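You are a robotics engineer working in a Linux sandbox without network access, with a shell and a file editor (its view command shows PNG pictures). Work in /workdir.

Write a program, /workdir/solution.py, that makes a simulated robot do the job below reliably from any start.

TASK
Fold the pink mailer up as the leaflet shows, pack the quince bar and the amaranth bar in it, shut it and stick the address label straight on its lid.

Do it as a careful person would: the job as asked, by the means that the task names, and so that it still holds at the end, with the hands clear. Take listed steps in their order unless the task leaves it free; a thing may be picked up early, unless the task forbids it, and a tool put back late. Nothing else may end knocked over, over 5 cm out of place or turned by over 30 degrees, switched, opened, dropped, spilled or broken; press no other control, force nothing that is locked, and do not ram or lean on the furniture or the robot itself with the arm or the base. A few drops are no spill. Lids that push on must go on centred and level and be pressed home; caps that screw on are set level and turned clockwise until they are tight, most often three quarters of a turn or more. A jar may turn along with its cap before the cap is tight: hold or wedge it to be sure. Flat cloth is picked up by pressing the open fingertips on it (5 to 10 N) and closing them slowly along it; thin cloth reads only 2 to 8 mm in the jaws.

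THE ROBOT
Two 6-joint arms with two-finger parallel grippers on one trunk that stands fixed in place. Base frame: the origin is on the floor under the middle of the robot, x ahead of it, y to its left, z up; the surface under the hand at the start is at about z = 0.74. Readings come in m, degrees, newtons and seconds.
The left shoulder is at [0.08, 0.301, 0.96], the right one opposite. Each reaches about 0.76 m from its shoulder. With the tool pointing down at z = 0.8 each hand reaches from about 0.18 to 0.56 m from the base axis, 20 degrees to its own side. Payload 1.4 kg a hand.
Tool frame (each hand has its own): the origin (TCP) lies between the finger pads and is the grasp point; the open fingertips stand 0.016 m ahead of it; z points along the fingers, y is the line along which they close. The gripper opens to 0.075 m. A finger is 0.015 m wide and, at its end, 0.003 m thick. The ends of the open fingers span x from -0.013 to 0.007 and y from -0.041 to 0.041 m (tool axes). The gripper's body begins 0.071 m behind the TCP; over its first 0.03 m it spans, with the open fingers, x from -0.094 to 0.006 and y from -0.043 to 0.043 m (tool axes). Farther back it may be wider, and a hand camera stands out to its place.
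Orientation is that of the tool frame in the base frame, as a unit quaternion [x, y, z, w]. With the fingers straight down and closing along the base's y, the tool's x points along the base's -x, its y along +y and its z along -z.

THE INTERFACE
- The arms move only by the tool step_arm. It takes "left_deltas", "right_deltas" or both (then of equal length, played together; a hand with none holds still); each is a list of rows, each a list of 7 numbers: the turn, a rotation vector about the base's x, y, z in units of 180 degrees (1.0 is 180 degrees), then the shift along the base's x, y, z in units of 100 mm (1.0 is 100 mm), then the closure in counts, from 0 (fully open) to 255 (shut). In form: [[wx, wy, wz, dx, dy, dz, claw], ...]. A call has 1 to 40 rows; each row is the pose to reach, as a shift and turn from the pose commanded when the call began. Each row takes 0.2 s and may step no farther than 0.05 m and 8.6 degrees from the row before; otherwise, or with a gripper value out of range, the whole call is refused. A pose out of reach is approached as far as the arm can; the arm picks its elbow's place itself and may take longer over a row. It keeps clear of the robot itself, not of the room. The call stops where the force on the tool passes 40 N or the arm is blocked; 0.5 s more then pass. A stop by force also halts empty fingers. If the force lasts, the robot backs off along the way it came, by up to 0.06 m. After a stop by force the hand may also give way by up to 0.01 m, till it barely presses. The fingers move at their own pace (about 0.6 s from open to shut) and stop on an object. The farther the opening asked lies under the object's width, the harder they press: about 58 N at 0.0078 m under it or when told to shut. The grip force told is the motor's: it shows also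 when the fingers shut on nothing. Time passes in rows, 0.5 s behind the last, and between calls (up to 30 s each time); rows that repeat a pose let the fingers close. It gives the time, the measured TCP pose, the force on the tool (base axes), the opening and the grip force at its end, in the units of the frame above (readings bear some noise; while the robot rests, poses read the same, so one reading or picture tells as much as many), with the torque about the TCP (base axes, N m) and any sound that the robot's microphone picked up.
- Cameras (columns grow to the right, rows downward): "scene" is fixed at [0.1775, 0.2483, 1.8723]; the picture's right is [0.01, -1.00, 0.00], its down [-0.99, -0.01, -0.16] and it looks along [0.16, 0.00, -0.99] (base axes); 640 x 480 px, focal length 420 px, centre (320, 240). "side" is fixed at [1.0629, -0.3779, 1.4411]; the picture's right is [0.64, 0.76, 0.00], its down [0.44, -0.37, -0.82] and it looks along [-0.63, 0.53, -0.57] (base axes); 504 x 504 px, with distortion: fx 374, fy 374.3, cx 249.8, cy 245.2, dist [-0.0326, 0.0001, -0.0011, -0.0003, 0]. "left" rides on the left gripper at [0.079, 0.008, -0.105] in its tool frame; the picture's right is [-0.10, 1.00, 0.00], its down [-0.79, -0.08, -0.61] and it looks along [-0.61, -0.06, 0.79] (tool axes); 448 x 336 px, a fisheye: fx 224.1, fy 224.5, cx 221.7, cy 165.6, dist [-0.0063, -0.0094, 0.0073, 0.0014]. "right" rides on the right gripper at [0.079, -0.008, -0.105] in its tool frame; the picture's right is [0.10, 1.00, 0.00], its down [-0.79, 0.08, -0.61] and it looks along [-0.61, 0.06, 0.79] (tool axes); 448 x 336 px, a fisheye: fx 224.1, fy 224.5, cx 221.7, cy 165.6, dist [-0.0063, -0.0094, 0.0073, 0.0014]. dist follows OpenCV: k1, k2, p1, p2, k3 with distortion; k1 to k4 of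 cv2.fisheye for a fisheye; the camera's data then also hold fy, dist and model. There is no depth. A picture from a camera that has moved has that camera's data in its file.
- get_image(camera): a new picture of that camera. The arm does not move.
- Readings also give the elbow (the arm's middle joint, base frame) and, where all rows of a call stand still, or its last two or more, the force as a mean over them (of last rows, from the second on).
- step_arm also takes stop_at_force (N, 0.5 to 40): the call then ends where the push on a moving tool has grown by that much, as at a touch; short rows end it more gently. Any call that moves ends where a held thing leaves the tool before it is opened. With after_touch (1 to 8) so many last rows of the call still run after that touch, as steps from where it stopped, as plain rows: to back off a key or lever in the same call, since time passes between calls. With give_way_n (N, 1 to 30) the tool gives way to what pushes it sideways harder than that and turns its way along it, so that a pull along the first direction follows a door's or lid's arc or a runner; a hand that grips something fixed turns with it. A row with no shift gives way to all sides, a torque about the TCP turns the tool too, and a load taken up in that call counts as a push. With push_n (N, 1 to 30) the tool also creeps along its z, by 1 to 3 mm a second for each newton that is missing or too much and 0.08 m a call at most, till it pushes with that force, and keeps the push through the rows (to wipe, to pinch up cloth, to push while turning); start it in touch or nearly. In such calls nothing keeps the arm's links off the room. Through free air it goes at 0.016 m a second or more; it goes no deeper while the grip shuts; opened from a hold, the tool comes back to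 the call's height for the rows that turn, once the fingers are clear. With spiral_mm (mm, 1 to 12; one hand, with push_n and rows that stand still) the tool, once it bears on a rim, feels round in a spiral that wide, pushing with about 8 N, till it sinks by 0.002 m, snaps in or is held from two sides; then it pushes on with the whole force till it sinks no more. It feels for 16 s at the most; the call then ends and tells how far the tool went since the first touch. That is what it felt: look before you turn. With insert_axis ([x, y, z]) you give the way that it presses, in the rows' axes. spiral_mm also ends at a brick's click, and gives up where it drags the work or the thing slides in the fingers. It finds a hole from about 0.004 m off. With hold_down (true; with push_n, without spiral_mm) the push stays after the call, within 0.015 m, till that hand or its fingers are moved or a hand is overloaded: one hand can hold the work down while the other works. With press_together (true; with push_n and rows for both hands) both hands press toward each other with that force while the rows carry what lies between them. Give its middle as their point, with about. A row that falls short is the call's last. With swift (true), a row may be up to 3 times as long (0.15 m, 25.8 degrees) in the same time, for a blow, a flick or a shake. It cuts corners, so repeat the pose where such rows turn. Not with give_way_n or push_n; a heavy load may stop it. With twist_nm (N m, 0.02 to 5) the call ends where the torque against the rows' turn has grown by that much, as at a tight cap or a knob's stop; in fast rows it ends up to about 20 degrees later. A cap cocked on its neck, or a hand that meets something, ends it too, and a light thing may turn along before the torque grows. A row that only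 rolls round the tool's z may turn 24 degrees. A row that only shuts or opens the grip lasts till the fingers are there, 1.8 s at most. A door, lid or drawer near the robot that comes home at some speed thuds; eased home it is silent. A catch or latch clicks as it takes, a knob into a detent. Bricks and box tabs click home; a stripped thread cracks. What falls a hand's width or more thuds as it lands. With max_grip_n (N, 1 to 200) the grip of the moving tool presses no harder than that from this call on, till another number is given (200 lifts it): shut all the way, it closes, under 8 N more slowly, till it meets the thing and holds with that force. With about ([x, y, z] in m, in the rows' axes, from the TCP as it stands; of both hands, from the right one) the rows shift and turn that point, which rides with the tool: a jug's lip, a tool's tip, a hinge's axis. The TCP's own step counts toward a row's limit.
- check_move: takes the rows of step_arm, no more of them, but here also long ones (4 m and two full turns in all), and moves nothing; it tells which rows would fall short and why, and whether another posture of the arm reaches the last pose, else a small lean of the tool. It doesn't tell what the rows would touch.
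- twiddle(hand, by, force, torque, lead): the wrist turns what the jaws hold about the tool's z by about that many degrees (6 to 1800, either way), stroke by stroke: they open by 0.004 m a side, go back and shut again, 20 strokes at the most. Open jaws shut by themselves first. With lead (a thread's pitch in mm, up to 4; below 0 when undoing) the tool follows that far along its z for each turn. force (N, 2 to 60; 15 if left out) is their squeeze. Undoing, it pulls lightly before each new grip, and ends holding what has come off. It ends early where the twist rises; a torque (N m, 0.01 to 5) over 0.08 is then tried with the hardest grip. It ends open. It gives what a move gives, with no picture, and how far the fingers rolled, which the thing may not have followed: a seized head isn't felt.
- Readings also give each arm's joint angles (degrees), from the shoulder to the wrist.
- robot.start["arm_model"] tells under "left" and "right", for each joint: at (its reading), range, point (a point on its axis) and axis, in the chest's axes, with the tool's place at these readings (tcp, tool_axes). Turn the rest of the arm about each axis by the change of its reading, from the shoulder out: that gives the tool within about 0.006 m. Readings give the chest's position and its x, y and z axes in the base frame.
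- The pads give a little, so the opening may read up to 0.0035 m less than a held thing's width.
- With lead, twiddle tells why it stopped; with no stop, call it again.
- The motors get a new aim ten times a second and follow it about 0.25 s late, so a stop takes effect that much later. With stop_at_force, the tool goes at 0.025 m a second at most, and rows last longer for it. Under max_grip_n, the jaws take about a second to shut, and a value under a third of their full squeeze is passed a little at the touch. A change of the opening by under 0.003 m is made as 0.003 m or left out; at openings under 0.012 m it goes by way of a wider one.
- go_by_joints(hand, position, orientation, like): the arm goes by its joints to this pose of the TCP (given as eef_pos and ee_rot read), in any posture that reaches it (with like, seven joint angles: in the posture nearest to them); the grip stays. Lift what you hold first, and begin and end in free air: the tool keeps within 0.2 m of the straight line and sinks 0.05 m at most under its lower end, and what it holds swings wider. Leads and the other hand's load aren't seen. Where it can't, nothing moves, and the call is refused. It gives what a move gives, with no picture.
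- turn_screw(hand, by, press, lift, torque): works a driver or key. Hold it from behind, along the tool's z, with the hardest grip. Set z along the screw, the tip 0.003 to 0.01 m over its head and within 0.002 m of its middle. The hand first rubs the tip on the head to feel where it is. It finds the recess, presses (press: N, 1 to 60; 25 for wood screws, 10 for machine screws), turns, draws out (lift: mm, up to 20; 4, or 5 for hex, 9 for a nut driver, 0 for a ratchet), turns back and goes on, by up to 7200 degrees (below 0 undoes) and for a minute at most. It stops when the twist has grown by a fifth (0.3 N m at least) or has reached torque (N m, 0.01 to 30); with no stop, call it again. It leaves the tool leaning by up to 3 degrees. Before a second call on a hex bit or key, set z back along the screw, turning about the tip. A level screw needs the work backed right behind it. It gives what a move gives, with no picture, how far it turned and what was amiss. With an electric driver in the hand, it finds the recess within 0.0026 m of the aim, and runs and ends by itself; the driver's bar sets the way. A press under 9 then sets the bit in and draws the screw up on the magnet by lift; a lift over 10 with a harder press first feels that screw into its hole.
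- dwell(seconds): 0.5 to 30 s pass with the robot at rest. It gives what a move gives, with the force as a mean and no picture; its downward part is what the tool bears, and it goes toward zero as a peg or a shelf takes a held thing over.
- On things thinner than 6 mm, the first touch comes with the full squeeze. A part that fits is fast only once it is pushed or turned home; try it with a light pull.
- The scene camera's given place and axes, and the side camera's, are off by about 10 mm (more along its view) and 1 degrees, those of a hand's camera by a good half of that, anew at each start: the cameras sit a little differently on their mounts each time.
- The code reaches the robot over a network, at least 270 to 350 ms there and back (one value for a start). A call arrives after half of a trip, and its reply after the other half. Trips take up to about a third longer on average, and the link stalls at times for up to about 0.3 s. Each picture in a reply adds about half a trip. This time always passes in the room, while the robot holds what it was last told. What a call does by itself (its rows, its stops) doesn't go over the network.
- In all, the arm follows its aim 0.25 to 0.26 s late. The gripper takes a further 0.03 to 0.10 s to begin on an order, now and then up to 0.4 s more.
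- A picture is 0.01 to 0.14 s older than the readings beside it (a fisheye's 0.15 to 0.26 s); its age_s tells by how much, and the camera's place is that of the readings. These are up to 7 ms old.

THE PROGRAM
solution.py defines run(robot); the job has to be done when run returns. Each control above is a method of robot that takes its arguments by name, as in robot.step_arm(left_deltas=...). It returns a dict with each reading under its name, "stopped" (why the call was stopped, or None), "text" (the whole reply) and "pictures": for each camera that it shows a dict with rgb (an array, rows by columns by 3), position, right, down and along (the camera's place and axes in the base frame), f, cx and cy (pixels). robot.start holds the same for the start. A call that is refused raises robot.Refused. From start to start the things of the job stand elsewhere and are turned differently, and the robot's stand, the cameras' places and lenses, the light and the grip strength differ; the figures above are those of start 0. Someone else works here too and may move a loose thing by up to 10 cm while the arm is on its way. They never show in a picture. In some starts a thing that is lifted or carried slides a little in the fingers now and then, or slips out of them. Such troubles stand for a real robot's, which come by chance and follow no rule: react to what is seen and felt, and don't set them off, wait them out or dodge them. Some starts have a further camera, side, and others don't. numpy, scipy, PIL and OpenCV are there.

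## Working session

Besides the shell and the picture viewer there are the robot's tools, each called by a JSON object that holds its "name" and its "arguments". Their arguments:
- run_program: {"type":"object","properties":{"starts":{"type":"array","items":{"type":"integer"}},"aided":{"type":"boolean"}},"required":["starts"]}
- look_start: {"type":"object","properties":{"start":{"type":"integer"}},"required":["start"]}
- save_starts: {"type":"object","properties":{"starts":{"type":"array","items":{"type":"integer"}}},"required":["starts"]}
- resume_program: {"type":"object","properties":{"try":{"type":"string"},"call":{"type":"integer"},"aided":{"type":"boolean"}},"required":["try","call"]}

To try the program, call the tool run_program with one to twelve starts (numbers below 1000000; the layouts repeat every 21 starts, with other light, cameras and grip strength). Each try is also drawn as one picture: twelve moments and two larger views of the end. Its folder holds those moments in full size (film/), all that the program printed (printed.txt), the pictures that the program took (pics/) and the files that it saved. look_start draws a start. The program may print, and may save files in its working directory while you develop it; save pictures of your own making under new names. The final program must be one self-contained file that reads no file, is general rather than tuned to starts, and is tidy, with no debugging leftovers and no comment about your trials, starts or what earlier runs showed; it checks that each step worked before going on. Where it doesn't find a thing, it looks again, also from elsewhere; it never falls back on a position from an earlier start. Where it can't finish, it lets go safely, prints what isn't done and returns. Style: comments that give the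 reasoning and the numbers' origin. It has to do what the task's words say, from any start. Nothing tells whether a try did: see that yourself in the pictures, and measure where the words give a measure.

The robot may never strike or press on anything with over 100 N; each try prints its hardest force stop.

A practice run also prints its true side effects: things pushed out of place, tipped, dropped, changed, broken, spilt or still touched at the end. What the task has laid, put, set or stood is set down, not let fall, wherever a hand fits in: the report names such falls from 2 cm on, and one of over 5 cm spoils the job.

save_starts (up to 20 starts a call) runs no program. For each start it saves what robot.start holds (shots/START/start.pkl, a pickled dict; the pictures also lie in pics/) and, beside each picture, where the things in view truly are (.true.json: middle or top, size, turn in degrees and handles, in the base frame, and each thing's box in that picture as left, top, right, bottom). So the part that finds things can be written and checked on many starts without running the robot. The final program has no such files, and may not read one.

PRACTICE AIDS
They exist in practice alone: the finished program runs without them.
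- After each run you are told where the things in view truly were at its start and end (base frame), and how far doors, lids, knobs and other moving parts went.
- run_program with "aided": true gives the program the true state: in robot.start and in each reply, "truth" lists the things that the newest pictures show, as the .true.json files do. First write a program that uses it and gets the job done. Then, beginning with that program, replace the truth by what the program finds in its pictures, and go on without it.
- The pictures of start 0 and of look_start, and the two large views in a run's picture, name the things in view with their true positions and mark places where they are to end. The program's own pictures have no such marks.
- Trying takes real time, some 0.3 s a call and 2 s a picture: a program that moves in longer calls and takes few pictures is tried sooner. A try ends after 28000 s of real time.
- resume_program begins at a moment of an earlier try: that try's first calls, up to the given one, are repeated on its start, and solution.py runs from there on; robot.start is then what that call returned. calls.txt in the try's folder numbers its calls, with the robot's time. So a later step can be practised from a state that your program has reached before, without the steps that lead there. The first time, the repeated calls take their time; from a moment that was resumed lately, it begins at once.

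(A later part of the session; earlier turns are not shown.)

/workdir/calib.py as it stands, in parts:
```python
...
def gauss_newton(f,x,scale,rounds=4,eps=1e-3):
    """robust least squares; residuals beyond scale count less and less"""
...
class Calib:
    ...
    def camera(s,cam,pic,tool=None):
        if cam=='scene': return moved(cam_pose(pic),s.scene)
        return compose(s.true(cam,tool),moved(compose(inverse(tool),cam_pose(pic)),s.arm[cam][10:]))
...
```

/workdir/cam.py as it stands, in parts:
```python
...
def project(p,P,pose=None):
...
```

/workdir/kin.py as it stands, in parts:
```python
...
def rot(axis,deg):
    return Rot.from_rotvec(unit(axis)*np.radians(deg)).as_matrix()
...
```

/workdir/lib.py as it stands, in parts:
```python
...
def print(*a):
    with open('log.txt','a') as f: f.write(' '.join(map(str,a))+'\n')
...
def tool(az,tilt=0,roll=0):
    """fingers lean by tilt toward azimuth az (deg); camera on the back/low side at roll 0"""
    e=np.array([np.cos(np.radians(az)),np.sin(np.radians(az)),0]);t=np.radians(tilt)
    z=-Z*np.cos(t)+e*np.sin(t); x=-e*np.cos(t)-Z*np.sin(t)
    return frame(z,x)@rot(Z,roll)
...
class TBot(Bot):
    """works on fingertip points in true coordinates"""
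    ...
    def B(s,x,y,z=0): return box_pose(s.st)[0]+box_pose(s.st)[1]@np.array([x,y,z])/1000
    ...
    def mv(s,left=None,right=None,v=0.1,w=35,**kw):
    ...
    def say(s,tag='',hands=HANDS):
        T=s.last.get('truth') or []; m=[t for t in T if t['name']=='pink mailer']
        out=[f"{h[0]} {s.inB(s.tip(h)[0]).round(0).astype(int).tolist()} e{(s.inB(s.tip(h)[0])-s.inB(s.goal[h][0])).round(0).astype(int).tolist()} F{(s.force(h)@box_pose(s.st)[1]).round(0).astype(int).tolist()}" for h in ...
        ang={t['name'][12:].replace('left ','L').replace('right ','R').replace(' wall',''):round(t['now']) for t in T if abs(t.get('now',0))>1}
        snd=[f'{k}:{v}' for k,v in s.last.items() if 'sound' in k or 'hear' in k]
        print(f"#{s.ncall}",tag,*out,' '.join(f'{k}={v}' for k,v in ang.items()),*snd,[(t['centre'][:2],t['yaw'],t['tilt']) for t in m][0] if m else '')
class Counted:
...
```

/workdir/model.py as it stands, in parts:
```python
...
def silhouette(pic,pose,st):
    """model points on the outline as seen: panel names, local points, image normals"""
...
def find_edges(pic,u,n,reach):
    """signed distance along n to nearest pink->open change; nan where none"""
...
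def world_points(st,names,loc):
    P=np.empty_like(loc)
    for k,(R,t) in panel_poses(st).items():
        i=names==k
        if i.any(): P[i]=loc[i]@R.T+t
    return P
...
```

```bash
cd /workdir; cat kin.py cam.py model.py
```

```text
import numpy as np
from scipy.spatial.transform import Rotation as Rot
SIDE={'left':1.0,'right':-1.0}
def unit(v):
    v=np.asarray(v,float); return v/np.linalg.norm(v)
def rot(axis,deg):
    return Rot.from_rotvec(unit(axis)*np.radians(deg)).as_matrix()
X,Y,Z=np.eye(3)
def frame(z,x):
    z=unit(z); x=np.asarray(x,float); x=unit(x-z*(x@z))
    return np.column_stack([x,np.cross(z,x),z])
def ik(hand,p,R):
    """returns (yaw, shoulder, elbow, pitch, wristyaw, roll) deg in own convention, margin"""
    base=np.array([0.06,0.3*SIDE[hand],0.96])
    W=p-0.1663*R[:,2]-0.044*R[:,0]-base
    a=np.arctan2(W[1],W[0]); e=np.array([np.cos(a),np.sin(a),0]); n=np.cross(Z,e)
    z=R[:,2]
    q5=np.arcsin(np.clip(z@n,-1,1))
    ph=np.arctan2(-z[2],z@e)     # pitch below horizontal
    if ph<-np.pi/2: ph+=2*np.pi
    d=np.cos(ph)*e-np.sin(ph)*Z
    P=W-0.074*d-0.02*e
    r,h=P@e,P[2]
    L1,L2=0.264,np.hypot(0.245,0.06)
    D=np.hypot(r,h)
    c=(L1**2+L2**2-D*D)/(2*L1*L2)
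    if abs(c)>1: return None
    inner=np.arccos(c)
    b=np.arccos((L1**2+D*D-L2**2)/(2*L1*D))
    q2=np.pi/2-(np.arctan2(h,r)+b)
    f=q2-np.pi/2+(np.pi-inner)+np.arctan2(0.06,0.245)  # forearm axis pitch
    q3=f-q2+np.pi/2
    q4=ph-f
    x0=np.cross(n,d)
    y0=np.cross(z,x0)
    q6=np.arctan2(R[:,0]@y0,R[:,0]@x0)
    return np.degrees([a,q2,q3,q4,q5,q6])
def chain(hand,q):
    """joint axes, points on them, and the tool's pose for angles q (deg, as ik gives)"""
    p=np.array([0.06,0.3*SIDE[hand],0.96]); R=np.eye(3); A=[];P=[]
    for off,ax,a in (((0,0,0),Z,q[0]),((.02,0,0),Y,q[1]),((0,0,.264),Y,q[2]-90),((.245,0,.06),Y,q[3]),((.074,0,0),Z,q[4]),((0,0,0),X,q[5])):
        p=p+R@off; A.append(R@ax); P.append(p); R=R@rot(ax,a)
    return np.array(A),np.array(P),p+R@[.1663,0,-.044],R@np.column_stack([-Z,Y,X])
LIM=np.array([[-140,140],[-88,118],[2,175],[-88,88],[-88,88],[-118,118]])
def margin(hand,p,R):
    q=ik(hand,np.asarray(p,float),R)
    if q is None: return -99
    return min((q-LIM[:,0]).min(),(LIM[:,1]-q).min())
if __name__=='__main__':
    import pickle
    for i in (0,5):
        d=pickle.load(open(f'shots/{i}/start.pkl','rb'))
        for h in SIDE:
            print(d[h+'_joint angles'],ik(h,np.array(d[h+'_eef_pos']),Rot.from_quat(d[h+'_ee_rot']).as_matrix()).round(1))
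    # reach map left hand, tool down, tilt outward t
    for t in (0,20,40):
      print('tilt',t)
      for x in np.arange(0.7,0.14,-0.05):
        row=[]
        for y in np.arange(0.5,-0.31,-0.05):
            e=unit([x-0.06,y-0.3,0]); z=-Z*np.cos(np.radians(t))+e*np.sin(np.radians(t))
            row.append('%4d'%margin('left',[x,y,0.76],frame(z,-e)))
        print('%.2f'%x,''.join(row))
      print('    ',''.join('%4d'%round(y*100) for y in np.arange(0.5,-0.31,-0.05)))
import numpy as np, cv2
def cam_pose(p):
    R=np.column_stack([p['right'],p['down'],p['along']]); u,_,vt=np.linalg.svd(R)
    return np.array(p['position'],float),u@vt
def project(p,P,pose=None):
    t,R=pose or cam_pose(p); q=(np.asarray(P)-t)@R
    fx=p['f'];fy=p.get('fy',fx)
    if p.get('model')=='fisheye':
        r=np.hypot(q[...,0],q[...,1])+1e-12; th=np.arctan2(r,q[...,2]); k=p['dist'];t2=np.minimum(th,1.4)**2
        s=th*(1+t2*(k[0]+t2*(k[1]+t2*(k[2]+t2*k[3]))))/r
        return np.stack([fx*q[...,0]*s+p['cx'],fy*q[...,1]*s+p['cy']],-1)
    x=q[...,0]/q[...,2];y=q[...,1]/q[...,2]
    if 'dist' in p:
        k1,k2,p1,p2,k3=p['dist'];r2=x*x+y*y;s=1+r2*(k1+r2*(k2+r2*k3))
        x,y=x*s+2*p1*x*y+p2*(r2+2*x*x),y*s+p1*(r2+2*y*y)+2*p2*x*y
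    return np.stack([fx*x+p['cx'],fy*y+p['cy']],-1)
def rectify(p,o,ex,ey,xr,yr,res,pose=None):
    xs=np.arange(xr[0],xr[1],res);ys=np.arange(yr[1],yr[0],-res)
    P=o+xs[None,:,None]*ex+ys[:,None,None]*ey
    uv=project(p,P,pose).astype(np.float32)
    return cv2.remap(p['rgb'],uv[...,0],uv[...,1],cv2.INTER_CUBIC)
import numpy as np, cv2
from kin import *
from cam import *
TABLE=0.74; CARD=0.003
def _mirror(pts): return [(-x,y) for x,y in pts]
def _sym(pts): return pts+_mirror(pts)[::-1]
EAR=[(85,54),(128,54.5),(131.8,58),(131.8,101.5),(106,115.5),(85,117)]
WING=[(77,120.5),(88,121.5),(98,125),(115,138),(127,151),(136,162),(136,190),(77,211.5)]
# name: parent, hinge point (mm), hinge axis, outline (mm)
PANELS={'base':(None,(0,0),X,_sym([(88.3,-51.5),(88.3,51.5)])),
 'front':('base',(0,-51.5),-X,_sym([(0,-107.7),(5.5,-109.2),(9.5,-113.2),(11,-118.7),(85,-118.7),(85,-51.5)])[:-1]),
 'back':('base',(0,51.5),X,_sym([(85,51.5),(85,119.4)])),
 'lid':('back',(0,119.4),X,_sym([(77,119.4),(77,218.9)])),
 'tuck':('lid',(0,218.9),X,_sym([(73,218.9),(73,260),(70.3,270),(63,277.3),(53,280)]))}
for _n,_s in (('L',-1),('R',1)):
    _m=lambda pts:[(_s*x,y) for x,y in pts]
    PANELS['outer'+_n]=('base',(_s*88.3,0),-_s*Y,_m([(88.3,-53),(156.4,-53),(156.4,53),(88.3,53)]))
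    PANELS['top'+_n]=('outer'+_n,(_s*156.4,0),-_s*Y,_m([(156.4,-48),(163,-48),(163,48),(156.4,48)]))
    PANELS['inner'+_n]=('top'+_n,(_s*163,0),-_s*Y,_m([(163,-48),(228.2,-46),(228.2,46),(163,48)]))
    PANELS['fear'+_n]=('front',(_s*85,0),-_s*Y,_m([(x,-y) for x,y in EAR]))
    PANELS['bear'+_n]=('back',(_s*85,0),-_s*Y,_m(EAR))
    PANELS['wing'+_n]=('lid',(_s*77,0),-_s*Y,_m(WING))
def _samples(poly,step=6):
    poly=np.array(poly,float)
    if np.sum(poly[:,0]*np.roll(poly[:,1],-1)-poly[:,1]*np.roll(poly[:,0],-1))<0: poly=poly[::-1]
    P,T=[],[]
    for a,b in zip(poly,np.roll(poly,-1,0)):
        L=np.linalg.norm(b-a); n=max(1,int(round(L/step)))
        for k in range(n): P.append(a+(b-a)*(k+.5)/n); T.append((b-a)/L)
    return np.c_[np.array(P)/1000,np.zeros(len(P))],np.c_[T,np.zeros(len(T))]
SAMPLES={k:_samples(v[3]) for k,v in PANELS.items()}
def panel_poses(st):
    out={}
    for k,(par,h,ax,_) in PANELS.items():
        if par is None: out[k]=(rot(Z,st['yaw']),np.array([st['x'],st['y'],TABLE+CARD/2+st.get('z',0)])); continue
        R,t=out[par]; a=st.get(k,0); h=np.array([*h,0])/1000
        r=rot(ax,a) if a else np.eye(3)
        out[k]=(R@r,t+R@(h-r@h))
    return out
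def draw_mask(pic,pose,st,sc=2):
    h,w=pic['rgb'].shape[:2]; m=np.zeros((h*sc,w*sc),np.uint8)
    for k,(R,t) in panel_poses(st).items():
        for dz in (-CARD/2,CARD/2):
            poly=np.array(PANELS[k][3],float)/1000
            d=np.concatenate([np.linspace(a,b,max(1,int(np.linalg.norm(b-a)/.012)),endpoint=False) for a,b in zip(poly,np.roll(poly,-1,0))])
            uv=project(pic,np.c_[d,np.full(len(d),dz)]@R.T+t,pose)
            cv2.fillPoly(m,[np.round((np.clip(uv,-2000,2000)*sc+(sc-1)/2)*8).astype(np.int32)],1,shift=3)
    return m
def classify(pic):
    if 'pink' not in pic:
        f=cv2.GaussianBlur(pic['rgb'].astype(np.float32),(0,0),0.7); s=f.sum(2)+30
        r,g,b=f[...,0],f[...,1],f[...,2]
        pic['f32']=f
        pic['pink']=((r-g)/s>0.045)&((b-g)/s>-0.025)&(s>190)
        pic['open']=(((g-r)/s>0.03)&((g-b)/s>0.015))|(((r-g)/s>0.1)&((b-g)/s<-0.03))
    return pic
def silhouette(pic,pose,st):
    """model points on the outline as seen: panel names, local points, image normals"""
    m=draw_mask(pic,pose,st); h,w=pic['rgb'].shape[:2]; names,loc,nor,uvs=[],[],[],[]
    for k,(R,t) in panel_poses(st).items():
        P,T=SAMPLES[k]
        pr=lambda Q:project(pic,Q@R.T+t,pose)
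        u=pr(P); tn=pr(P+T*1e-3)-u; tn/=np.linalg.norm(tn,axis=1,keepdims=True)+1e-9
        n=np.c_[tn[:,1],-tn[:,0]]
        n*=np.sign(((pr(P+np.cross(T,Z)*1e-3)-u)*n).sum(1))[:,None]
        P=P+np.sign(((pr(P+Z*1e-3)-u)*n).sum(1))[:,None]*Z*CARD/2
        u=pr(P); ok=(u[:,0]>3)&(u[:,0]<w-4)&(u[:,1]>3)&(u[:,1]<h-4)
        for d in (1.5,4):
            o=np.round((u+n*d)*2+.5).astype(int)
            ok&=m[np.clip(o[:,1],0,2*h-1),np.clip(o[:,0],0,2*w-1)]==0
        names+=[k]*ok.sum(); loc.append(P[ok]); nor.append(n[ok]); uvs.append(u[ok])
    return np.array(names),np.concatenate(loc),np.concatenate(nor),np.concatenate(uvs)
def find_edges(pic,u,n,reach):
    """signed distance along n to nearest pink->open change; nan where none"""
    classify(pic)
    if len(u)==0: return np.zeros(0)
    ts=np.arange(-reach-5,reach+5.01,0.5); q=(u[:,None]+ts[None,:,None]*n[:,None]).astype(np.float32)
    get=lambda im,i=cv2.INTER_NEAREST:cv2.remap(im,q[...,0],q[...,1],i)
    pk=get(pic['pink'].astype(np.uint8))>0; op=get(pic['open'].astype(np.uint8))>0; col=get(pic['f32'],cv2.INTER_LINEAR)
    i=np.arange(10,len(ts)-10)
    c=pk[:,i]&~pk[:,i+1]&pk[:,i-4]&(op[:,i+4]|op[:,i+6])&~pk[:,i+5]
    cost=np.where(c,np.abs(ts[i]),1e9); j=i[cost.argmin(1)]; found=cost.min(1)<1e8
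    w=col[np.arange(len(u))[:,None],j[:,None]+np.arange(-6,7)]
    a,b=w[:,0],w[:,-1]; d=a-b
    al=np.clip(((w-b[:,None])*d[:,None]).sum(2)/((d*d).sum(1)[:,None]+1e-6),0,1)
    return np.where(found,ts[j]-3+0.5*(al.sum(1)-0.5),np.nan)
def world_points(st,names,loc):
    P=np.empty_like(loc)
    for k,(R,t) in panel_poses(st).items():
        i=names==k
        if i.any(): P[i]=loc[i]@R.T+t
    return P
def overlay(pic,pose,st,sc=2):
    im=cv2.resize(pic['rgb'][...,::-1],None,fx=sc,fy=sc,interpolation=cv2.INTER_CUBIC)
    for k,(R,t) in panel_poses(st).items():
        for u in project(pic,SAMPLES[k][0]@R.T+t,pose):
            cv2.circle(im,tuple(np.round(np.clip(u,-999,2000)*sc+(sc-1)/2).astype(int).tolist()),1,(255,255,0),-1)
    return im
def fingertips(pics,guess):
    """pixel of each open finger's end, from pictures of one hand camera"""
    g=np.max([p['rgb'].max(2) for p in pics],0).astype(np.float32); out=[]
    for u0,v0 in guess:
        x0,y0=int(u0)-22,int(v0)-22; s=4
        w=cv2.resize(g[y0:y0+60,x0:x0+45],None,fx=s,fy=s,interpolation=cv2.INTER_LINEAR)
        lo,hi=np.percentile(w,4),np.median(w[:30*s])
        n,lab,stt,_=cv2.connectedComponentsWithStats((w<(lo+hi)/2).astype(np.uint8))
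        k=1+np.argmax(stt[1:,4]); top=stt[k,1]; xs=np.nonzero(lab[top+2*s]==k)[0]
        out.append([x0+(xs.mean()+.5)/s-.5,y0+top/s-.5])
    return np.array(out)
```

```bash
cd /workdir; cat calib.py lib.py solution.py
```

```text
import numpy as np
from model import *
TIPS=np.array([[0.007,-0.039,0.016],[0.007,0.039,0.016]])
def moved(pose,v): return pose[0]+v[:3]/1000, Rot.from_rotvec(np.radians(v[3:6])).as_matrix()@pose[1]
def apart(a,b): return np.r_[(a[0]-b[0])*1000,np.degrees(Rot.from_matrix(a[1]@b[1].T).as_rotvec())]
def compose(a,b): return a[0]+a[1]@b[0],a[1]@b[1]
def inverse(a): return -a[1].T@a[0],a[1].T
def box_pose(st): return np.array([st['x'],st['y'],TABLE]),rot(Z,st['yaw'])
def weight_torques(A,P,R):
    m=[(1.47,(P[1]+P[2])/2,1),(0.98,(P[2]+P[3])/2,2),(0.47,(P[3]+P[4])/2,3),(0.4,P[4]+0.02*R[:,2],4),(0.7,P[4]+0.085*R[:,2],5)]
    return np.array([sum(A[j]@np.cross(c-P[j],-9.81*w*Z) for w,c,k in m if k>=j) for j in range(6)])
def error_basis(hand,pose):
    q=ik(hand,*pose)
    if q is None: return None
    A,P,p,R=chain(hand,q); J=np.vstack([np.cross(A,p-P).T*17.453,A.T])
    return np.hstack([J,(J*weight_torques(A,P,R))[:,1:5]])
ARM0=np.r_[np.zeros(6),0,0.3,0.2,0.2,np.zeros(6)]
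ARMSD=np.r_[1,1.5,2,2,2,2.5,0.05,0.08,0.3,0.3,5,5,5,.6,.6,.6]
def gauss_newton(f,x,scale,rounds=4,eps=1e-3):
    """robust least squares; residuals beyond scale count less and less"""
    x=np.array(x,float)
    for _ in range(rounds):
        r=f(x); J=np.column_stack([(f(x+eps*e)-r)/eps for e in np.eye(len(x))]); dx=np.zeros(len(x))
        for k in range(4):
            w=1/np.sqrt(1+((r+J@dx)/scale)**2); H=J.T@(J*w[:,None]); dx=-np.linalg.solve(H,J.T@(w*r))
        x=x+dx
    return x,r+J@dx,H
def fit_camera(pic,pose0,st,reaches=(25,25,18,12,8,5,3,3)):
    v=np.zeros(6); sd=np.array([15,15,15,4,4,4.])
    for reach in reaches:
        nm,loc,n,u=silhouette(pic,moved(pose0,v),st); d=find_edges(pic,u,n,reach); ok=~np.isnan(d)
        if ok.sum()<20: return None
        P=world_points(st,nm,loc)[ok]; tg=u[ok]+n[ok]*d[ok,None]
        f=lambda v:np.r_[((project(pic,P,moved(pose0,v))-tg)*n[ok]).sum(1),v/sd*reach/6]
        v,r,H=gauss_newton(f,v,reach/6,2)
    return moved(pose0,v),np.linalg.inv(H),np.median(abs(r[:-6])),ok.sum()
class Calib:
    def __init__(s):
        s.arm={h:ARM0.copy() for h in SIDE}; s.scene=np.zeros(6); s.views=[]; s.tips={}; s.basis={}
    def true(s,h,pose):
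        B=error_basis(h,pose)
        if B is None: B=s.basis[h]
        s.basis[h]=B
        return moved(pose,B@s.arm[h][:10])
    def read(s,h,pose):
        r=pose
        for _ in range(2): r=moved(r,apart(pose,s.true(h,r)))
        return r
    def camera(s,cam,pic,tool=None):
        if cam=='scene': return moved(cam_pose(pic),s.scene)
        return compose(s.true(cam,tool),moved(compose(inverse(tool),cam_pose(pic)),s.arm[cam][10:]))
    def add(s,cam,pic,tool,st,**kw):
        r=fit_camera(pic,s.camera(cam,pic,tool),st,**kw)
        if r is None: return None
        pose,C,res,n=r
        C=C*0.8**2+np.diag([.5,.5,.5,.1,.1,.1])**2*(cam!='scene')
        s.views.append(dict(cam=cam,pic=pic,rel=compose(inverse(box_pose(st)),pose),W=np.linalg.cholesky(np.linalg.inv(C)).T,tool=tool,
            B=None if tool is None else error_basis(cam,tool),mount=cam_pose(pic) if tool is None else compose(inverse(tool),cam_pose(pic))))
        return res,n
    def solve(s,st):
        for h in SIDE:
            v=[w for w in s.views if w['cam']==h]
            if len(v)>=3: s.tips[h]=(v[0],fingertips([w['pic'] for w in v],project(v[0]['pic'],TIPS,v[0]['mount'])))
        def f(x):
            arm={'left':x[9:25],'right':x[25:41]}; B=box_pose(dict(x=x[0]/1000,y=x[1]/1000,yaw=x[2])); r=[]
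            for w in s.views:
                if w['cam']=='scene': c=moved(w['mount'],x[3:9])
                else: a=arm[w['cam']]; c=compose(moved(w['tool'],w['B']@a[:10]),moved(w['mount'],a[10:]))
                r.append(w['W']@apart(c,compose(B,w['rel'])))
            for h,(w,u) in s.tips.items(): r.append((project(w['pic'],TIPS,moved(w['mount'],arm[h][10:]))-u).ravel()/1.0)
            return np.concatenate(r+[x[3:9]/[12,12,18,1,1,1],(x[9:25]-ARM0)/ARMSD,(x[25:]-ARM0)/ARMSD])
        x=np.r_[st['x']*1000,st['y']*1000,st['yaw'],s.scene,s.arm['left'],s.arm['right']]
        x,o,_=gauss_newton(f,x,2.5,3)
        s.scene=x[3:9]; s.arm={'left':x[9:25],'right':x[25:41]}; st.update(x=x[0]/1000,y=x[1]/1000,yaw=x[2])
        return o
import numpy as np, cv2, pickle
from kin import *
np.set_printoptions(suppress=True,precision=4,linewidth=200)
def print(*a):
    with open('log.txt','a') as f: f.write(' '.join(map(str,a))+'\n')
HANDS=('left','right')
def tool(az,tilt=0,roll=0):
    """fingers lean by tilt toward azimuth az (deg); camera on the back/low side at roll 0"""
    e=np.array([np.cos(np.radians(az)),np.sin(np.radians(az)),0]);t=np.radians(tilt)
    z=-Z*np.cos(t)+e*np.sin(t); x=-e*np.cos(t)-Z*np.sin(t)
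    return frame(z,x)@rot(Z,roll)
def rv(R): return np.degrees(Rot.from_matrix(R).as_rotvec())
class Bot:
    def __init__(s,robot):
        s.r=robot; s.last=robot.start; s.n=0
        if 'left_eef_pos' not in s.last: s.last=robot.dwell(seconds=0.5)
        s.cmd={h:s.pose(h) for h in HANDS}
        s.claw={h:(0 if s.last[h+'_width']>0.07 else 255 if s.last[h+'_gripper_force']>5 else int(255*(1-s.last[h+'_width']/0.075))) for h in HANDS}
    def pose(s,h):
        return np.array(s.last[h+'_eef_pos']),Rot.from_quat(s.last[h+'_ee_rot']).as_matrix()
    def force(s,h): return np.array(s.last.get(h+'_mean force',s.last[h+'_wrist_force']))
    def rows(s,paths,**kw):
        """paths: hand -> list of (p,R,claw) absolute command poses"""
        n=max(len(v) for v in paths.values())
        for k in range(0,n,40):
            a={};end={}
            for h,v in paths.items():
                v=(v+[v[-1]]*n)[:n][k:k+40]; p0,R0=s.cmd[h]
                a[h+'_deltas']=[[*map(float,rv(R@R0.T)/180),*map(float,(p-p0)*10),int(round(c))] for p,R,c in v]
                end[h]=v[-1]
            s.last=s.r.step_arm(**a,**kw)
            for h in paths:
                s.cmd[h]=end[h][:2]; s.claw[h]=end[h][2]
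            odd=[k+': '+str(v) for k,v in s.last.items() if not k.startswith(('left_','right_','chest')) and 'joints allow' not in k and not k.startswith('stop') and k not in ('stopped','text','time','truth','pictures')]
            if odd: print('  note:',odd)
            if s.last['stopped'] or 'out of reach' in s.last['text']:
                if s.last['stopped']: print('  stopped:',s.last['stopped'][:90])
                for h in paths: s.cmd[h]=s.pose(h)
                return False
        return True
    def line(s,h,pts,v=0.1,w=35):
        """pts: list of (p,R,claw) with None=keep"""
        p0,R0=s.cmd[h];c0=s.claw[h];out=[]
        for q in pts:
            q=list(q)+[None]*3
            p=p0 if q[0] is None else np.array(q[0],float);R=R0 if q[1] is None else q[1];c=c0 if q[2] is None else q[2]
            d=rv(R@R0.T)
            n=max(1,int(np.ceil(max(np.linalg.norm(p-p0)/(v*.2),np.linalg.norm(d)/(w*.2),abs(c-c0)/64))))
            for k in range(1,n+1):
                t=k/n; out.append((p0+(p-p0)*t,Rot.from_rotvec(np.radians(d*t)).as_matrix()@R0,c0+(c-c0)*t))
            p0,R0,c0=p,R,c
        return out
    def go(s,h,*pts,v=0.1,w=35,**kw):
        return s.rows({h:s.line(h,pts,v,w)},**kw)
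    def go2(s,l,r,v=0.1,w=35,**kw):
        return s.rows({'left':s.line('left',l,v,w),'right':s.line('right',r,v,w)},**kw)
    def show(s,tag='',hands=HANDS):
        for h in hands:
            p,R=s.pose(h)
            print(tag,h[0],'p',p,'err',((p-s.cmd[h][0])*1000).round(1),rv(R@s.cmd[h][1].T).round(1),'F',s.force(h).round(1),'w',s.last[h+'_width'])
    def pic(s,cam,name=None):
        r=s.r.get_image(camera=cam); p=r['pictures'][cam]; s.truth=r.get('truth')
        if name:
            cv2.imwrite(f'{name}.png',p['rgb'][...,::-1]); pickle.dump((p,{k:v for k,v in s.last.items() if k!='pictures'},s.truth),open(f'{name}.pkl','wb'))
        return p
    def angles(s,tag=''):
        T=s.last.get('truth') or []
        print(tag,{t['name'][12:]:t['now'] for t in T if abs(t.get('now',0))>0.5},[(t['centre'],t['yaw'],t['tilt']) for t in T if t['name']=='pink mailer'])

def az(a): return np.array([np.cos(np.radians(a)),np.sin(np.radians(a)),0])
def lean(a,tilt,cam):
    """fingers lean toward azimuth a by tilt; before leaning the camera stands toward azimuth cam"""
    return rot(np.cross(az(a),Z),tilt)@frame(-Z,az(cam))
def tcp(tip,R,y=0.0):
    return np.array(tip)-R@np.array([0,y,0.016])
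class Box:
    def __init__(s,T):
        m=[t for t in T if t['name']=='pink mailer'][0]; i=[t for t in T if t['name']=='pink mailer inside'][0]
        s.c=np.array([*m['centre'][:2],0.74]); s.yaw=m['yaw']
        if (np.array(i['top'])-m['centre'])@az(s.yaw+90)<0: s.yaw+=180
    def __call__(s,x,y,z=0): return s.c+az(s.yaw)*x+az(s.yaw+90)*y+Z*z

from calib import *
TIP=np.array([0.001,0,0.016])
class TBot(Bot):
    """works on fingertip points in true coordinates"""
    def __init__(s,robot,cal=None):
        super().__init__(robot); s.C=Calib()
        if cal: s.C.arm,s.C.scene,s.st=pickle.load(open(cal,'rb'))
        s.goal={h:s.tip(h) for h in HANDS}
    def tip(s,h):
        p,R=s.C.true(h,s.pose(h)); return p+R@TIP,R
    def B(s,x,y,z=0): return box_pose(s.st)[0]+box_pose(s.st)[1]@np.array([x,y,z])/1000
    def inB(s,p): return (p-box_pose(s.st)[0])@box_pose(s.st)[1]*1000
    def RB(s,a,tilt,cam): return lean(a+s.st['yaw'],tilt,cam+s.st['yaw'])
    def mv(s,left=None,right=None,v=0.1,w=35,**kw):
        paths={};ends={}
        for h,pts in (('left',left),('right',right)):
            if not pts: continue
            keep=s.cmd[h]; s.cmd[h]=s.goal[h]; L=s.line(h,pts,v,w); s.cmd[h]=keep
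            ends[h]=L[-1][:2]
            paths[h]=[(*s.C.read(h,(p-R@TIP,R)),c) for p,R,c in L]
            m=min(margin(h,p,R) for p,R,c in paths[h])
            if m<4: print('  low margin',h,round(m))
        ok=s.rows(paths,**kw)
        for h in paths: s.goal[h]=ends[h] if ok else s.tip(h)
        return ok
    def say(s,tag='',hands=HANDS):
        T=s.last.get('truth') or []; m=[t for t in T if t['name']=='pink mailer']
        out=[f"{h[0]} {s.inB(s.tip(h)[0]).round(0).astype(int).tolist()} e{(s.inB(s.tip(h)[0])-s.inB(s.goal[h][0])).round(0).astype(int).tolist()} F{(s.force(h)@box_pose(s.st)[1]).round(0).astype(int).tolist()}" for h in hands]
        ang={t['name'][12:].replace('left ','L').replace('right ','R').replace(' wall',''):round(t['now']) for t in T if abs(t.get('now',0))>1}
        snd=[f'{k}:{v}' for k,v in s.last.items() if 'sound' in k or 'hear' in k]
        print(f"#{s.ncall}",tag,*out,' '.join(f'{k}={v}' for k,v in ang.items()),*snd,[(t['centre'][:2],t['yaw'],t['tilt']) for t in m][0] if m else '')
class Counted:
    def __init__(s,r): s._r=r; s.start=r.start; s.Refused=r.Refused; s.n=0
    def __getattr__(s,k):
        def f(**kw): s.n+=1; return getattr(s._r,k)(**kw)
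        return f
TBot.ncall=property(lambda s:getattr(s.r,'n',0))
def sc(a): return np.cos(np.radians(a)),np.sin(np.radians(a))
import sys; sys.path.insert(0,'/workdir')
from lib import *
def run(robot):
    b=TBot(Counted(robot),'/workdir/cal_2.pkl'); B=b.B
    h='right'; b.mv(left=[([0.25,0.45,0.96],tool(30,0))],right=[(B(60,20,100),tool(45,0),255)],v=0.2)
    for kind,t,claw in [('y',0,255),('y',12,255),('y',25,255),('y',40,255),('y',55,255),('x',20,255),('x',40,255),('x',60,255),('x',-30,255),('x',-55,255),('f',20,255),('f',40,255),('f',55,255),('x',-20,0),('x',-45,0),('x',-65,0)]:
        if kind=='y': R=tool(45,t); p=B(60,10)
        if kind=='x': R=lean(45+np.sign(t)*60,abs(t),45+np.sign(t)*60+90*np.sign(t)); p=B(70,-20)
        if kind=='f': R=lean(115,t,115); p=B(70,-20)
        low=min((R@(np.array([x,y,0.016])-TIP))[2] for x in (-.005,.007) for y in ((-.003,.003) if claw else (-.0405,.0405)))
        z0=0.003-low
        b.mv(right=[(b.goal[h][0]+Z*0.04,),(p+Z*(z0+0.04),R,claw),(p+Z*(z0+0.012),)],v=0.1)
        pic=b.pic(h); tl=b.pose(h); c0=b.C.camera(h,pic,tl); r=fit_camera(pic,c0,b.st,(8,5,3,3))
        e0=b.tip(h)[0][2]-b.goal[h][0][2]
        dz=(compose(r[0],compose(inverse(c0),b.tip(h)))[0]-b.tip(h)[0])*1000 if r else None
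        out=[]
        for d in (4,1,-2,-5):
            b.mv(right=[(p+Z*(z0+d/1000),)],v=0.008)
            out.append(f"{(b.tip(h)[0][2]-0.74-z0)*1000:.1f}/{(b.tip(h)[0][2]-b.goal[h][0][2]-e0)*1000:.1f}/{b.force(h)[2]:.0f}")
        print(kind,t,claw,'low',round(low*1000,1),'z/err/F',*out,'vis',None if dz is None else dz.round(1))
    b.mv(right=[(b.goal[h][0]+Z*0.04,)])
```

View /workdir/start0/pics/000_scene.png

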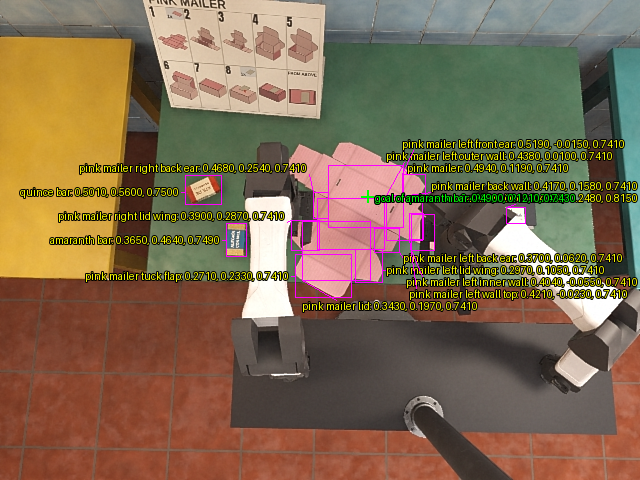

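```bash
cd /workdir; ls tmp pics runs runs/009_start2; cat shots/2/pics/000_scene.true.json | head -c 5000
```

```text
pics:

runs:
003_start1
004_start1
005_start1
006_start1
007_start2
008_start2
009_start2

runs/009_start2:
calls.txt
film
film.png
log.txt
pics
printed.txt
solution.py

tmp:
cal1.pkl
cal1.py
cal2.py
cal3.py
leaf.png
m.png
sc0.png
sc1.png
sc2.png
sc3.png
side.png
tab.py
tips.py
{"time_s": 0.0, "things": [{"name": "pink mailer", "centre": [0.375, -0.019, 0.741], "size": [0.176, 0.103, 0.003], "yaw": -68.0, "tilt": 0, "foot_top_z": [0.74, 0.743], "box": [298, 250, 400, 328]}, {"name": "quince bar", "centre": [0.354, 0.323, 0.75], "size": [0.085, 0.046, 0.02], "yaw": 17.0, "tilt": 0, "foot_top_z": [0.74, 0.76], "box": [158, 271, 189, 311]}, {"name": "pink mailer inside", "top": [0.378, -0.018, 0.743], "size": [0.132, 0.076], "yaw": -68.0}, {"name": "amaranth bar", "centre": [0.543, 0.259, 0.749], "size": [0.085, 0.046, 0.018], "yaw": -116.0, "tilt": 0, "foot_top_z": [0.74, 0.758], "box": [208, 188, 239, 204]}, {"name": "address label", "centre": [0.458, -0.297, 0.815], "size": [0.056, 0.08, 0.0], "yaw": -123.0, "tilt": 0, "foot_top_z": [0.815, 0.816], "box": [487, 217, 522, 253]}, {"name": "pink mailer front wall", "centre": [0.296, -0.051, 0.741], "moves": "turns", "axis": [-0.37, 0.93, 0.0], "pivot": [0.327, -0.038, 0.741], "now": 0.0, "shut_open": [90.0, 0.0], "box": [316, 298, 412, 361]}, {"name": "pink mailer right front ear", "centre": [0.337, -0.15, 0.741], "handles": [[0.347, -0.165, 0.741]], "moves": "turns", "axis": [-0.93, -0.37, 0.0], "pivot": [0.326, -0.13, 0.741], "now": -0.0, "shut_open": [90.0, 0.0], "box": [399, 293, 431, 327]}, {"name": "pink mailer left inner wall", "centre": [0.301, 0.163, 0.741], "handles": [[0.291, 0.187, 0.741]], "moves":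 "turns", "axis": [0.93, 0.37, 0.0], "pivot": [0.314, 0.132, 0.741], "now": -0.0, "shut_open": [90.0, 0.0], "box": [230, 293, 277, 350]}, {"name": "pink mailer left wall top", "centre": [0.315, 0.129, 0.741], "moves": "turns", "axis": [0.93, 0.37, 0.0], "pivot": [0.316, 0.126, 0.741], "now": -0.0, "shut_open": [90.0, 0.0], "box": [262, 292, 280, 340]}, {"name": "pink mailer right outer wall", "centre": [0.421, -0.133, 0.741], "moves": "turns", "axis": [-0.93, -0.37, 0.0], "pivot": [0.408, -0.101, 0.741], "now": -0.0, "shut_open": [90.0, 0.0], "box": [393, 276, 424, 298]}, {"name": "pink mailer left outer wall", "centre": [0.329, 0.094, 0.741], "moves": "turns", "axis": [0.93, 0.37, 0.0], "pivot": [0.342, 0.063, 0.741], "now": -0.0, "shut_open": [90.0, 0.0], "box": [264, 279, 315, 341]}, {"name": "pink mailer right wall top", "centre": [0.435, -0.167, 0.741], "moves": "turns", "axis": [-0.93, -0.37, 0.0], "pivot": [0.433, -0.164, 0.741], "now": -0.0, "shut_open": [90.0, 0.0]}, {"name": "pink mailer left back ear", "centre": [0.412, 0.112, 0.741], "handles": [[0.402, 0.126, 0.741]], "moves": "turns", "axis": [0.93, 0.37, 0.0], "pivot": [0.423, 0.092, 0.741], "now": 0.0, "shut_open": [90.0, 0.0], "box": [269, 249, 298, 284]}, {"name": "pink mailer left front ear", "centre": [0.256, 0.049, 0.741], "handles": [[0.254, 0.066, 0.741]], "moves": "turns", "axis": [0.93, 0.37, 0.0], "pivot": [0.263, 0.027, 0.741], "now": -0.0, "shut_open": [90.0, 0.0], "box": [294, 329, 328, 363]}, {"name": "pink mailer right inner wall", "centre": [0.448, -0.201, 0.741], "handles": [[0.458, -0.225, 0.741]], "moves": "turns", "axis": [-0.93, -0.37, 0.0], "pivot": [0.436, -0.17, 0.741], "now": -0.0, "shut_open": [90.0, 0.0]}, {"name": "pink mailer right back ear", "centre": [0.493, -0.088, 0.741],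 "handles": [[0.496, -0.104, 0.741]], "moves": "turns", "axis": [-0.93, -0.37, 0.0], "pivot": [0.486, -0.066, 0.741], "now": 0.0, "shut_open": [90.0, 0.0]}]}
```

View /workdir/tmp/leaf.png

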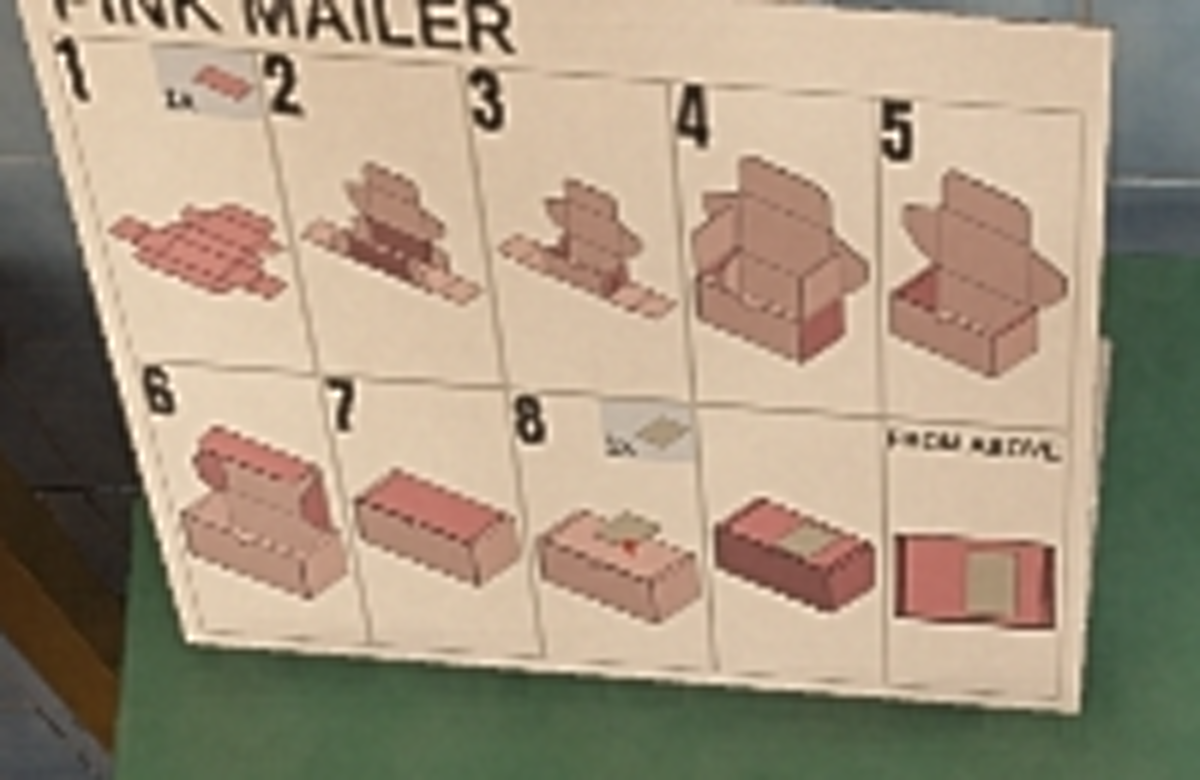

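View /workdir/runs/009_start2/film.png

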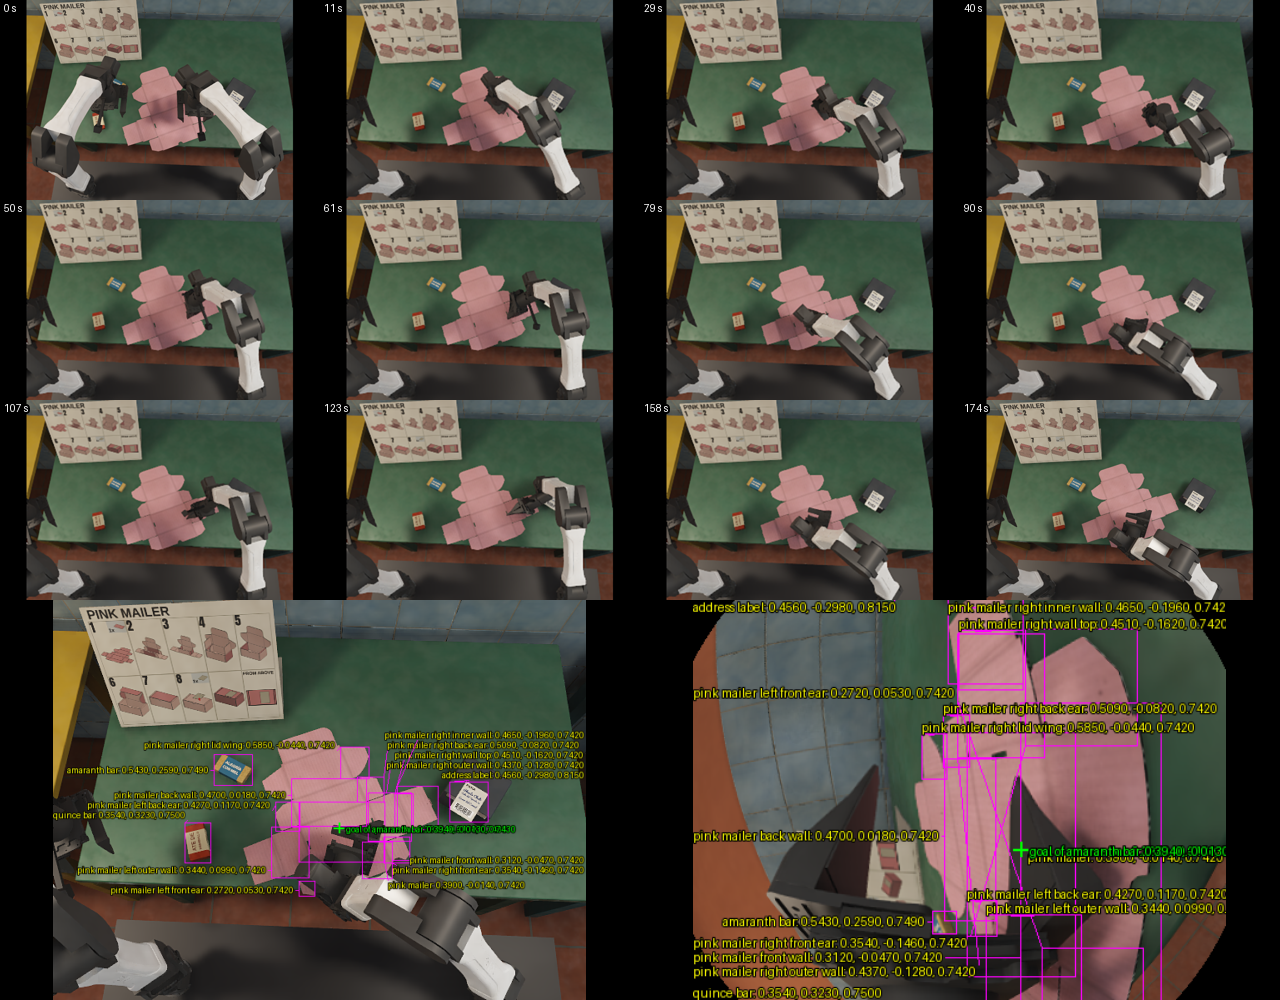

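```bash
cd /workdir; cat >> lib.py <<'EOF'

def fit_state(views,st,free,reaches=(12,8,5,3,3),sd=None):
    """views: [(pic,pose)]; fits the named entries of st to the silhouettes"""
    unit_=np.array([1e-3 if k in 'xy' else 1. for k in free]); x0=np.array([st.get(k,0) for k in free])/unit_; x=x0.copy()
    sd=np.array([30. if k in 'xy' else 20. for k in free])
    S=lambda x:{**st,**dict(zip(free,x*unit_))}
    for reach in reaches:
        obs=[]
        for pic,pose in views:
            nm,loc,n,u=silhouette(pic,pose,S(x)); d=find_edges(pic,u,n,reach); ok=~np.isnan(d)
            obs.append((pic,pose,nm[ok],loc[ok],n[ok],u[ok]+n[ok]*d[ok,None]))
        f=lambda x:np.concatenate([((project(pic,world_points(S(x),nm,loc),pose)-tg)*n).sum(1) for pic,pose,nm,loc,n,tg in obs]+[(x-x0)/sd*reach/6])
        x,r,H=gauss_newton(f,x,reach/6,2)
    return S(x),len(r)-len(x),np.median(abs(r))
def truth_pose(b):
    T=b.truth or []; m=[t for t in T if t['name']=='pink mailer']
    return (m[0]['centre'][:2],m[0]['yaw'],m[0]['tilt']) if m else None
def relook(b,free=('x','y','yaw'),name=None,reaches=(12,8,5,3,3)):
    pic=b.pic('scene',name); st,n,res=fit_state([(pic,b.C.camera('scene',pic))],b.st,free,reaches); b.st=st
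    ang={t['name'][12:].replace('left ','L').replace('right ','R').replace(' wall',''):round(t['now']) for t in b.truth or [] if abs(t.get('now',0))>1}
    print(f'#{b.ncall} look',{k:round(float(st[k]),4 if k in 'xy' else 1) for k in free},n,round(res,2),'T',truth_pose(b),ang)
def save(b,name): pickle.dump((b.st,b.cmd,b.claw,b.goal,b.ncall),open(name+'.state','wb')); print('saved',name,'at call',b.ncall)
def load(b,path): b.st,b.cmd,b.claw,b.goal,b.r.n=pickle.load(open(path,'rb'))
EOF
cat > solution.py <<'EOF'
import sys; sys.path.insert(0,'/workdir')
from lib import *
def run(robot):
    b=TBot(Counted(robot),'/workdir/cal_2.pkl'); B=b.B
    print(b.st)
    b.mv(left=[([0.22,0.45,0.96],tool(30,0))],right=[([0.22,-0.42,0.96],tool(-30,0))],v=0.2)
    relook(b)
    h='right'
    for press,turn in ((3,30),(6,38)):
        R=tool(45-turn/2,0); p=B(0,0,3); p2=p+[0.005,0.02,0]
        b.mv(right=[(p+Z*0.06,R,0),(p+Z*0.01,)],v=0.15)
        b.mv(right=[(p-Z*press/1000,)],v=0.01); b.say('pressed',[h])
        b.mv(right=[(p2-Z*press/1000,rot(Z,turn)@R)],v=0.04,w=20); b.say('turned',[h])
        b.mv(right=[(p2+Z*0.06,),([0.22,-0.42,0.96],tool(-30,0))],v=0.2)
        b.st['yaw']+=turn*0.8; b.st['x'],b.st['y']=p2[:2]
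        relook(b,reaches=(30,30,25,20,12,8,5,3,3))
    save(b,'B')
EOF
```

```text
(no output)
```

{"name": "run_program", "arguments": {"starts": [2], "aided": true}}

```text
start 2: the program ran to its end; ended at 32 s after 12 calls; force stops 0; side effects: none; picture: runs/010_start2/film.png
truly, at the start (base frame, m): pink mailer middle [0.375, -0.019, 0.741], turned -68.0 degrees; quince bar middle [0.354, 0.323, 0.75], turned 17.0 degrees; pink mailer inside top [0.378, -0.018, 0.743], turned -68.0 degrees; amaranth bar middle [0.543, 0.259, 0.749], turned -116.0 degrees; address label middle [0.458, -0.297, 0.815], turned -123.0 degrees; pink mailer front wall middle [0.296, -0.051, 0.741], turned to 0.0 degrees (shut 90.0, open 0.0); pink mailer right front ear middle [0.337, -0.15, 0.741], turned to -0.0 degrees (shut 90.0, open 0.0); pink mailer left inner wall middle [0.301, 0.163, 0.741], turned to -0.0 degrees (shut 90.0, open 0.0); pink mailer left wall top middle [0.315, 0.129, 0.741], turned to -0.0 degrees (shut 90.0, open 0.0); pink mailer right outer wall middle [0.421, -0.133, 0.741], turned to -0.0 degrees (shut 90.0, open 0.0); pink mailer left outer wall middle [0.329, 0.094, 0.741], turned to -0.0 degrees (shut 90.0, open 0.0); pink mailer right wall top middle [0.435, -0.167, 0.741], turned to -0.0 degrees (shut 90.0, open 0.0); pink mailer left back ear middle [0.412, 0.112, 0.741], turned to 0.0 degrees (shut 90.0, open 0.0); pink mailer left front ear middle [0.256, 0.049, 0.741], turned to -0.0 degrees (shut 90.0, open 0.0); pink mailer right inner wall middle [0.448, -0.201, 0.741], turned to -0.0 degrees (shut 90.0, open 0.0); pink mailer right back ear middle [0.493, -0.088, 0.741], turned to 0.0 degrees (shut 90.0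, open 0.0)
truly, at the end (base frame, m): pink mailer middle [0.373, -0.018, 0.741], turned -68.0 degrees; quince bar middle [0.354, 0.323, 0.75], turned 17.0 degrees; pink mailer inside top [0.377, -0.017, 0.743], turned -68.0 degrees; amaranth bar middle [0.543, 0.259, 0.749], turned -116.0 degrees; address label middle [0.458, -0.297, 0.815], turned -123.0 degrees; label feeder middle [0.494, -0.321, 0.777], turned -123.0 degrees; pink mailer right front ear middle [0.335, -0.149, 0.742], turned to 0.0 degrees (shut 90.0, open 0.0); pink mailer left inner wall middle [0.299, 0.164, 0.742], turned to -0.0 degrees (shut 90.0, open 0.0); pink mailer right inner wall middle [0.447, -0.2, 0.741], turned to -0.0 degrees (shut 90.0, open 0.0); pink mailer right wall top middle [0.433, -0.166, 0.742], turned to -0.0 degrees (shut 90.0, open 0.0); pink mailer left wall top middle [0.313, 0.13, 0.742], turned to -0.0 degrees (shut 90.0, open 0.0); pink mailer right outer wall middle [0.419, -0.132, 0.742], turned to 0.0 degrees (shut 90.0, open 0.0); pink mailer left outer wall middle [0.327, 0.095, 0.742], turned to 0.0 degrees (shut 90.0, open 0.0); pink mailer front wall middle [0.294, -0.05, 0.742], turned to 0.0 degrees (shut 90.0, open 0.0); pink mailer left back ear middle [0.41, 0.113, 0.742], turned to 0.0 degrees (shut 90.0, open 0.0)
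truly, parts that move: pink mailer front wall turns from 90 (shut) to 0 (open) degrees: 0 at the start, 0 to 0 on the way, 0 at the end; pink mailer right front ear turns from 90 (shut) to 0 (open) degrees: -0 at the start, -0 to -0 on the way, 0 at the end; pink mailer left inner wall turns from 90 (shut) to 0 (open) degrees: -0 at the start, -0 to -0 on the way, -0 at the end; pink mailer left wall top turns from 90 (shut) to 0 (open) degrees: -0 at the start, -0 to -0 on the way, -0 at the end; pink mailer right outer wall turns from 90 (shut) to 0 (open) degrees: -0 at the start, -0 to -0 on the way, 0 at the end; pink mailer left outer wall turns from 90 (shut) to 0 (open) degrees: -0 at the start, -0 to -0 on the way, 0 at the end; pink mailer right wall top turns from 90 (shut) to 0 (open) degrees: -0 at the start, -0 to -0 on the way, -0 at the end; pink mailer left back ear turns from 90 (shut) to 0 (open) degrees: 0 at the start, 0 to 0 on the way, 0 at the end
```

```bash
cd /workdir; cat $(ls -d runs/* | tail -1)/log.txt
```

```text
{'x': np.float64(0.37197049260254395), 'y': np.float64(-0.01831329545290022), 'yaw': np.float64(-67.82031178651945)}
#2 look {'x': 0.372, 'y': -0.0183, 'yaw': -67.8} 267 0.15 T ([0.375, -0.019], -68.0, 0) {}
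#4 pressed r [-1, 1, 3] e[-1, 1, 3] F[-1, 3, 4]  ([0.375, -0.019], -68.0, 0)
#5 turned r [-12, 15, 4] e[4, 3, 4] F[2, -3, 5]  ([0.373, -0.018], -68.0, 0)
#7 look {'x': 0.3705, 'y': -0.0173, 'yaw': -67.8} 264 0.16 T ([0.373, -0.018], -68.0, 0) {}
#9 pressed r [0, -1, 2] e[0, -1, 5] F[0, 4, 10]  ([0.373, -0.018], -68.0, 0)
#10 turned r [-14, 19, 4] e[3, 7, 7] F[-1, 7, 12]  ([0.373, -0.018], -68.0, 0)
#12 look {'x': 0.3702, 'y': -0.0173, 'yaw': -67.7} 261 0.16 T ([0.373, -0.018], -68.0, 0) {}
saved B at call 12
```

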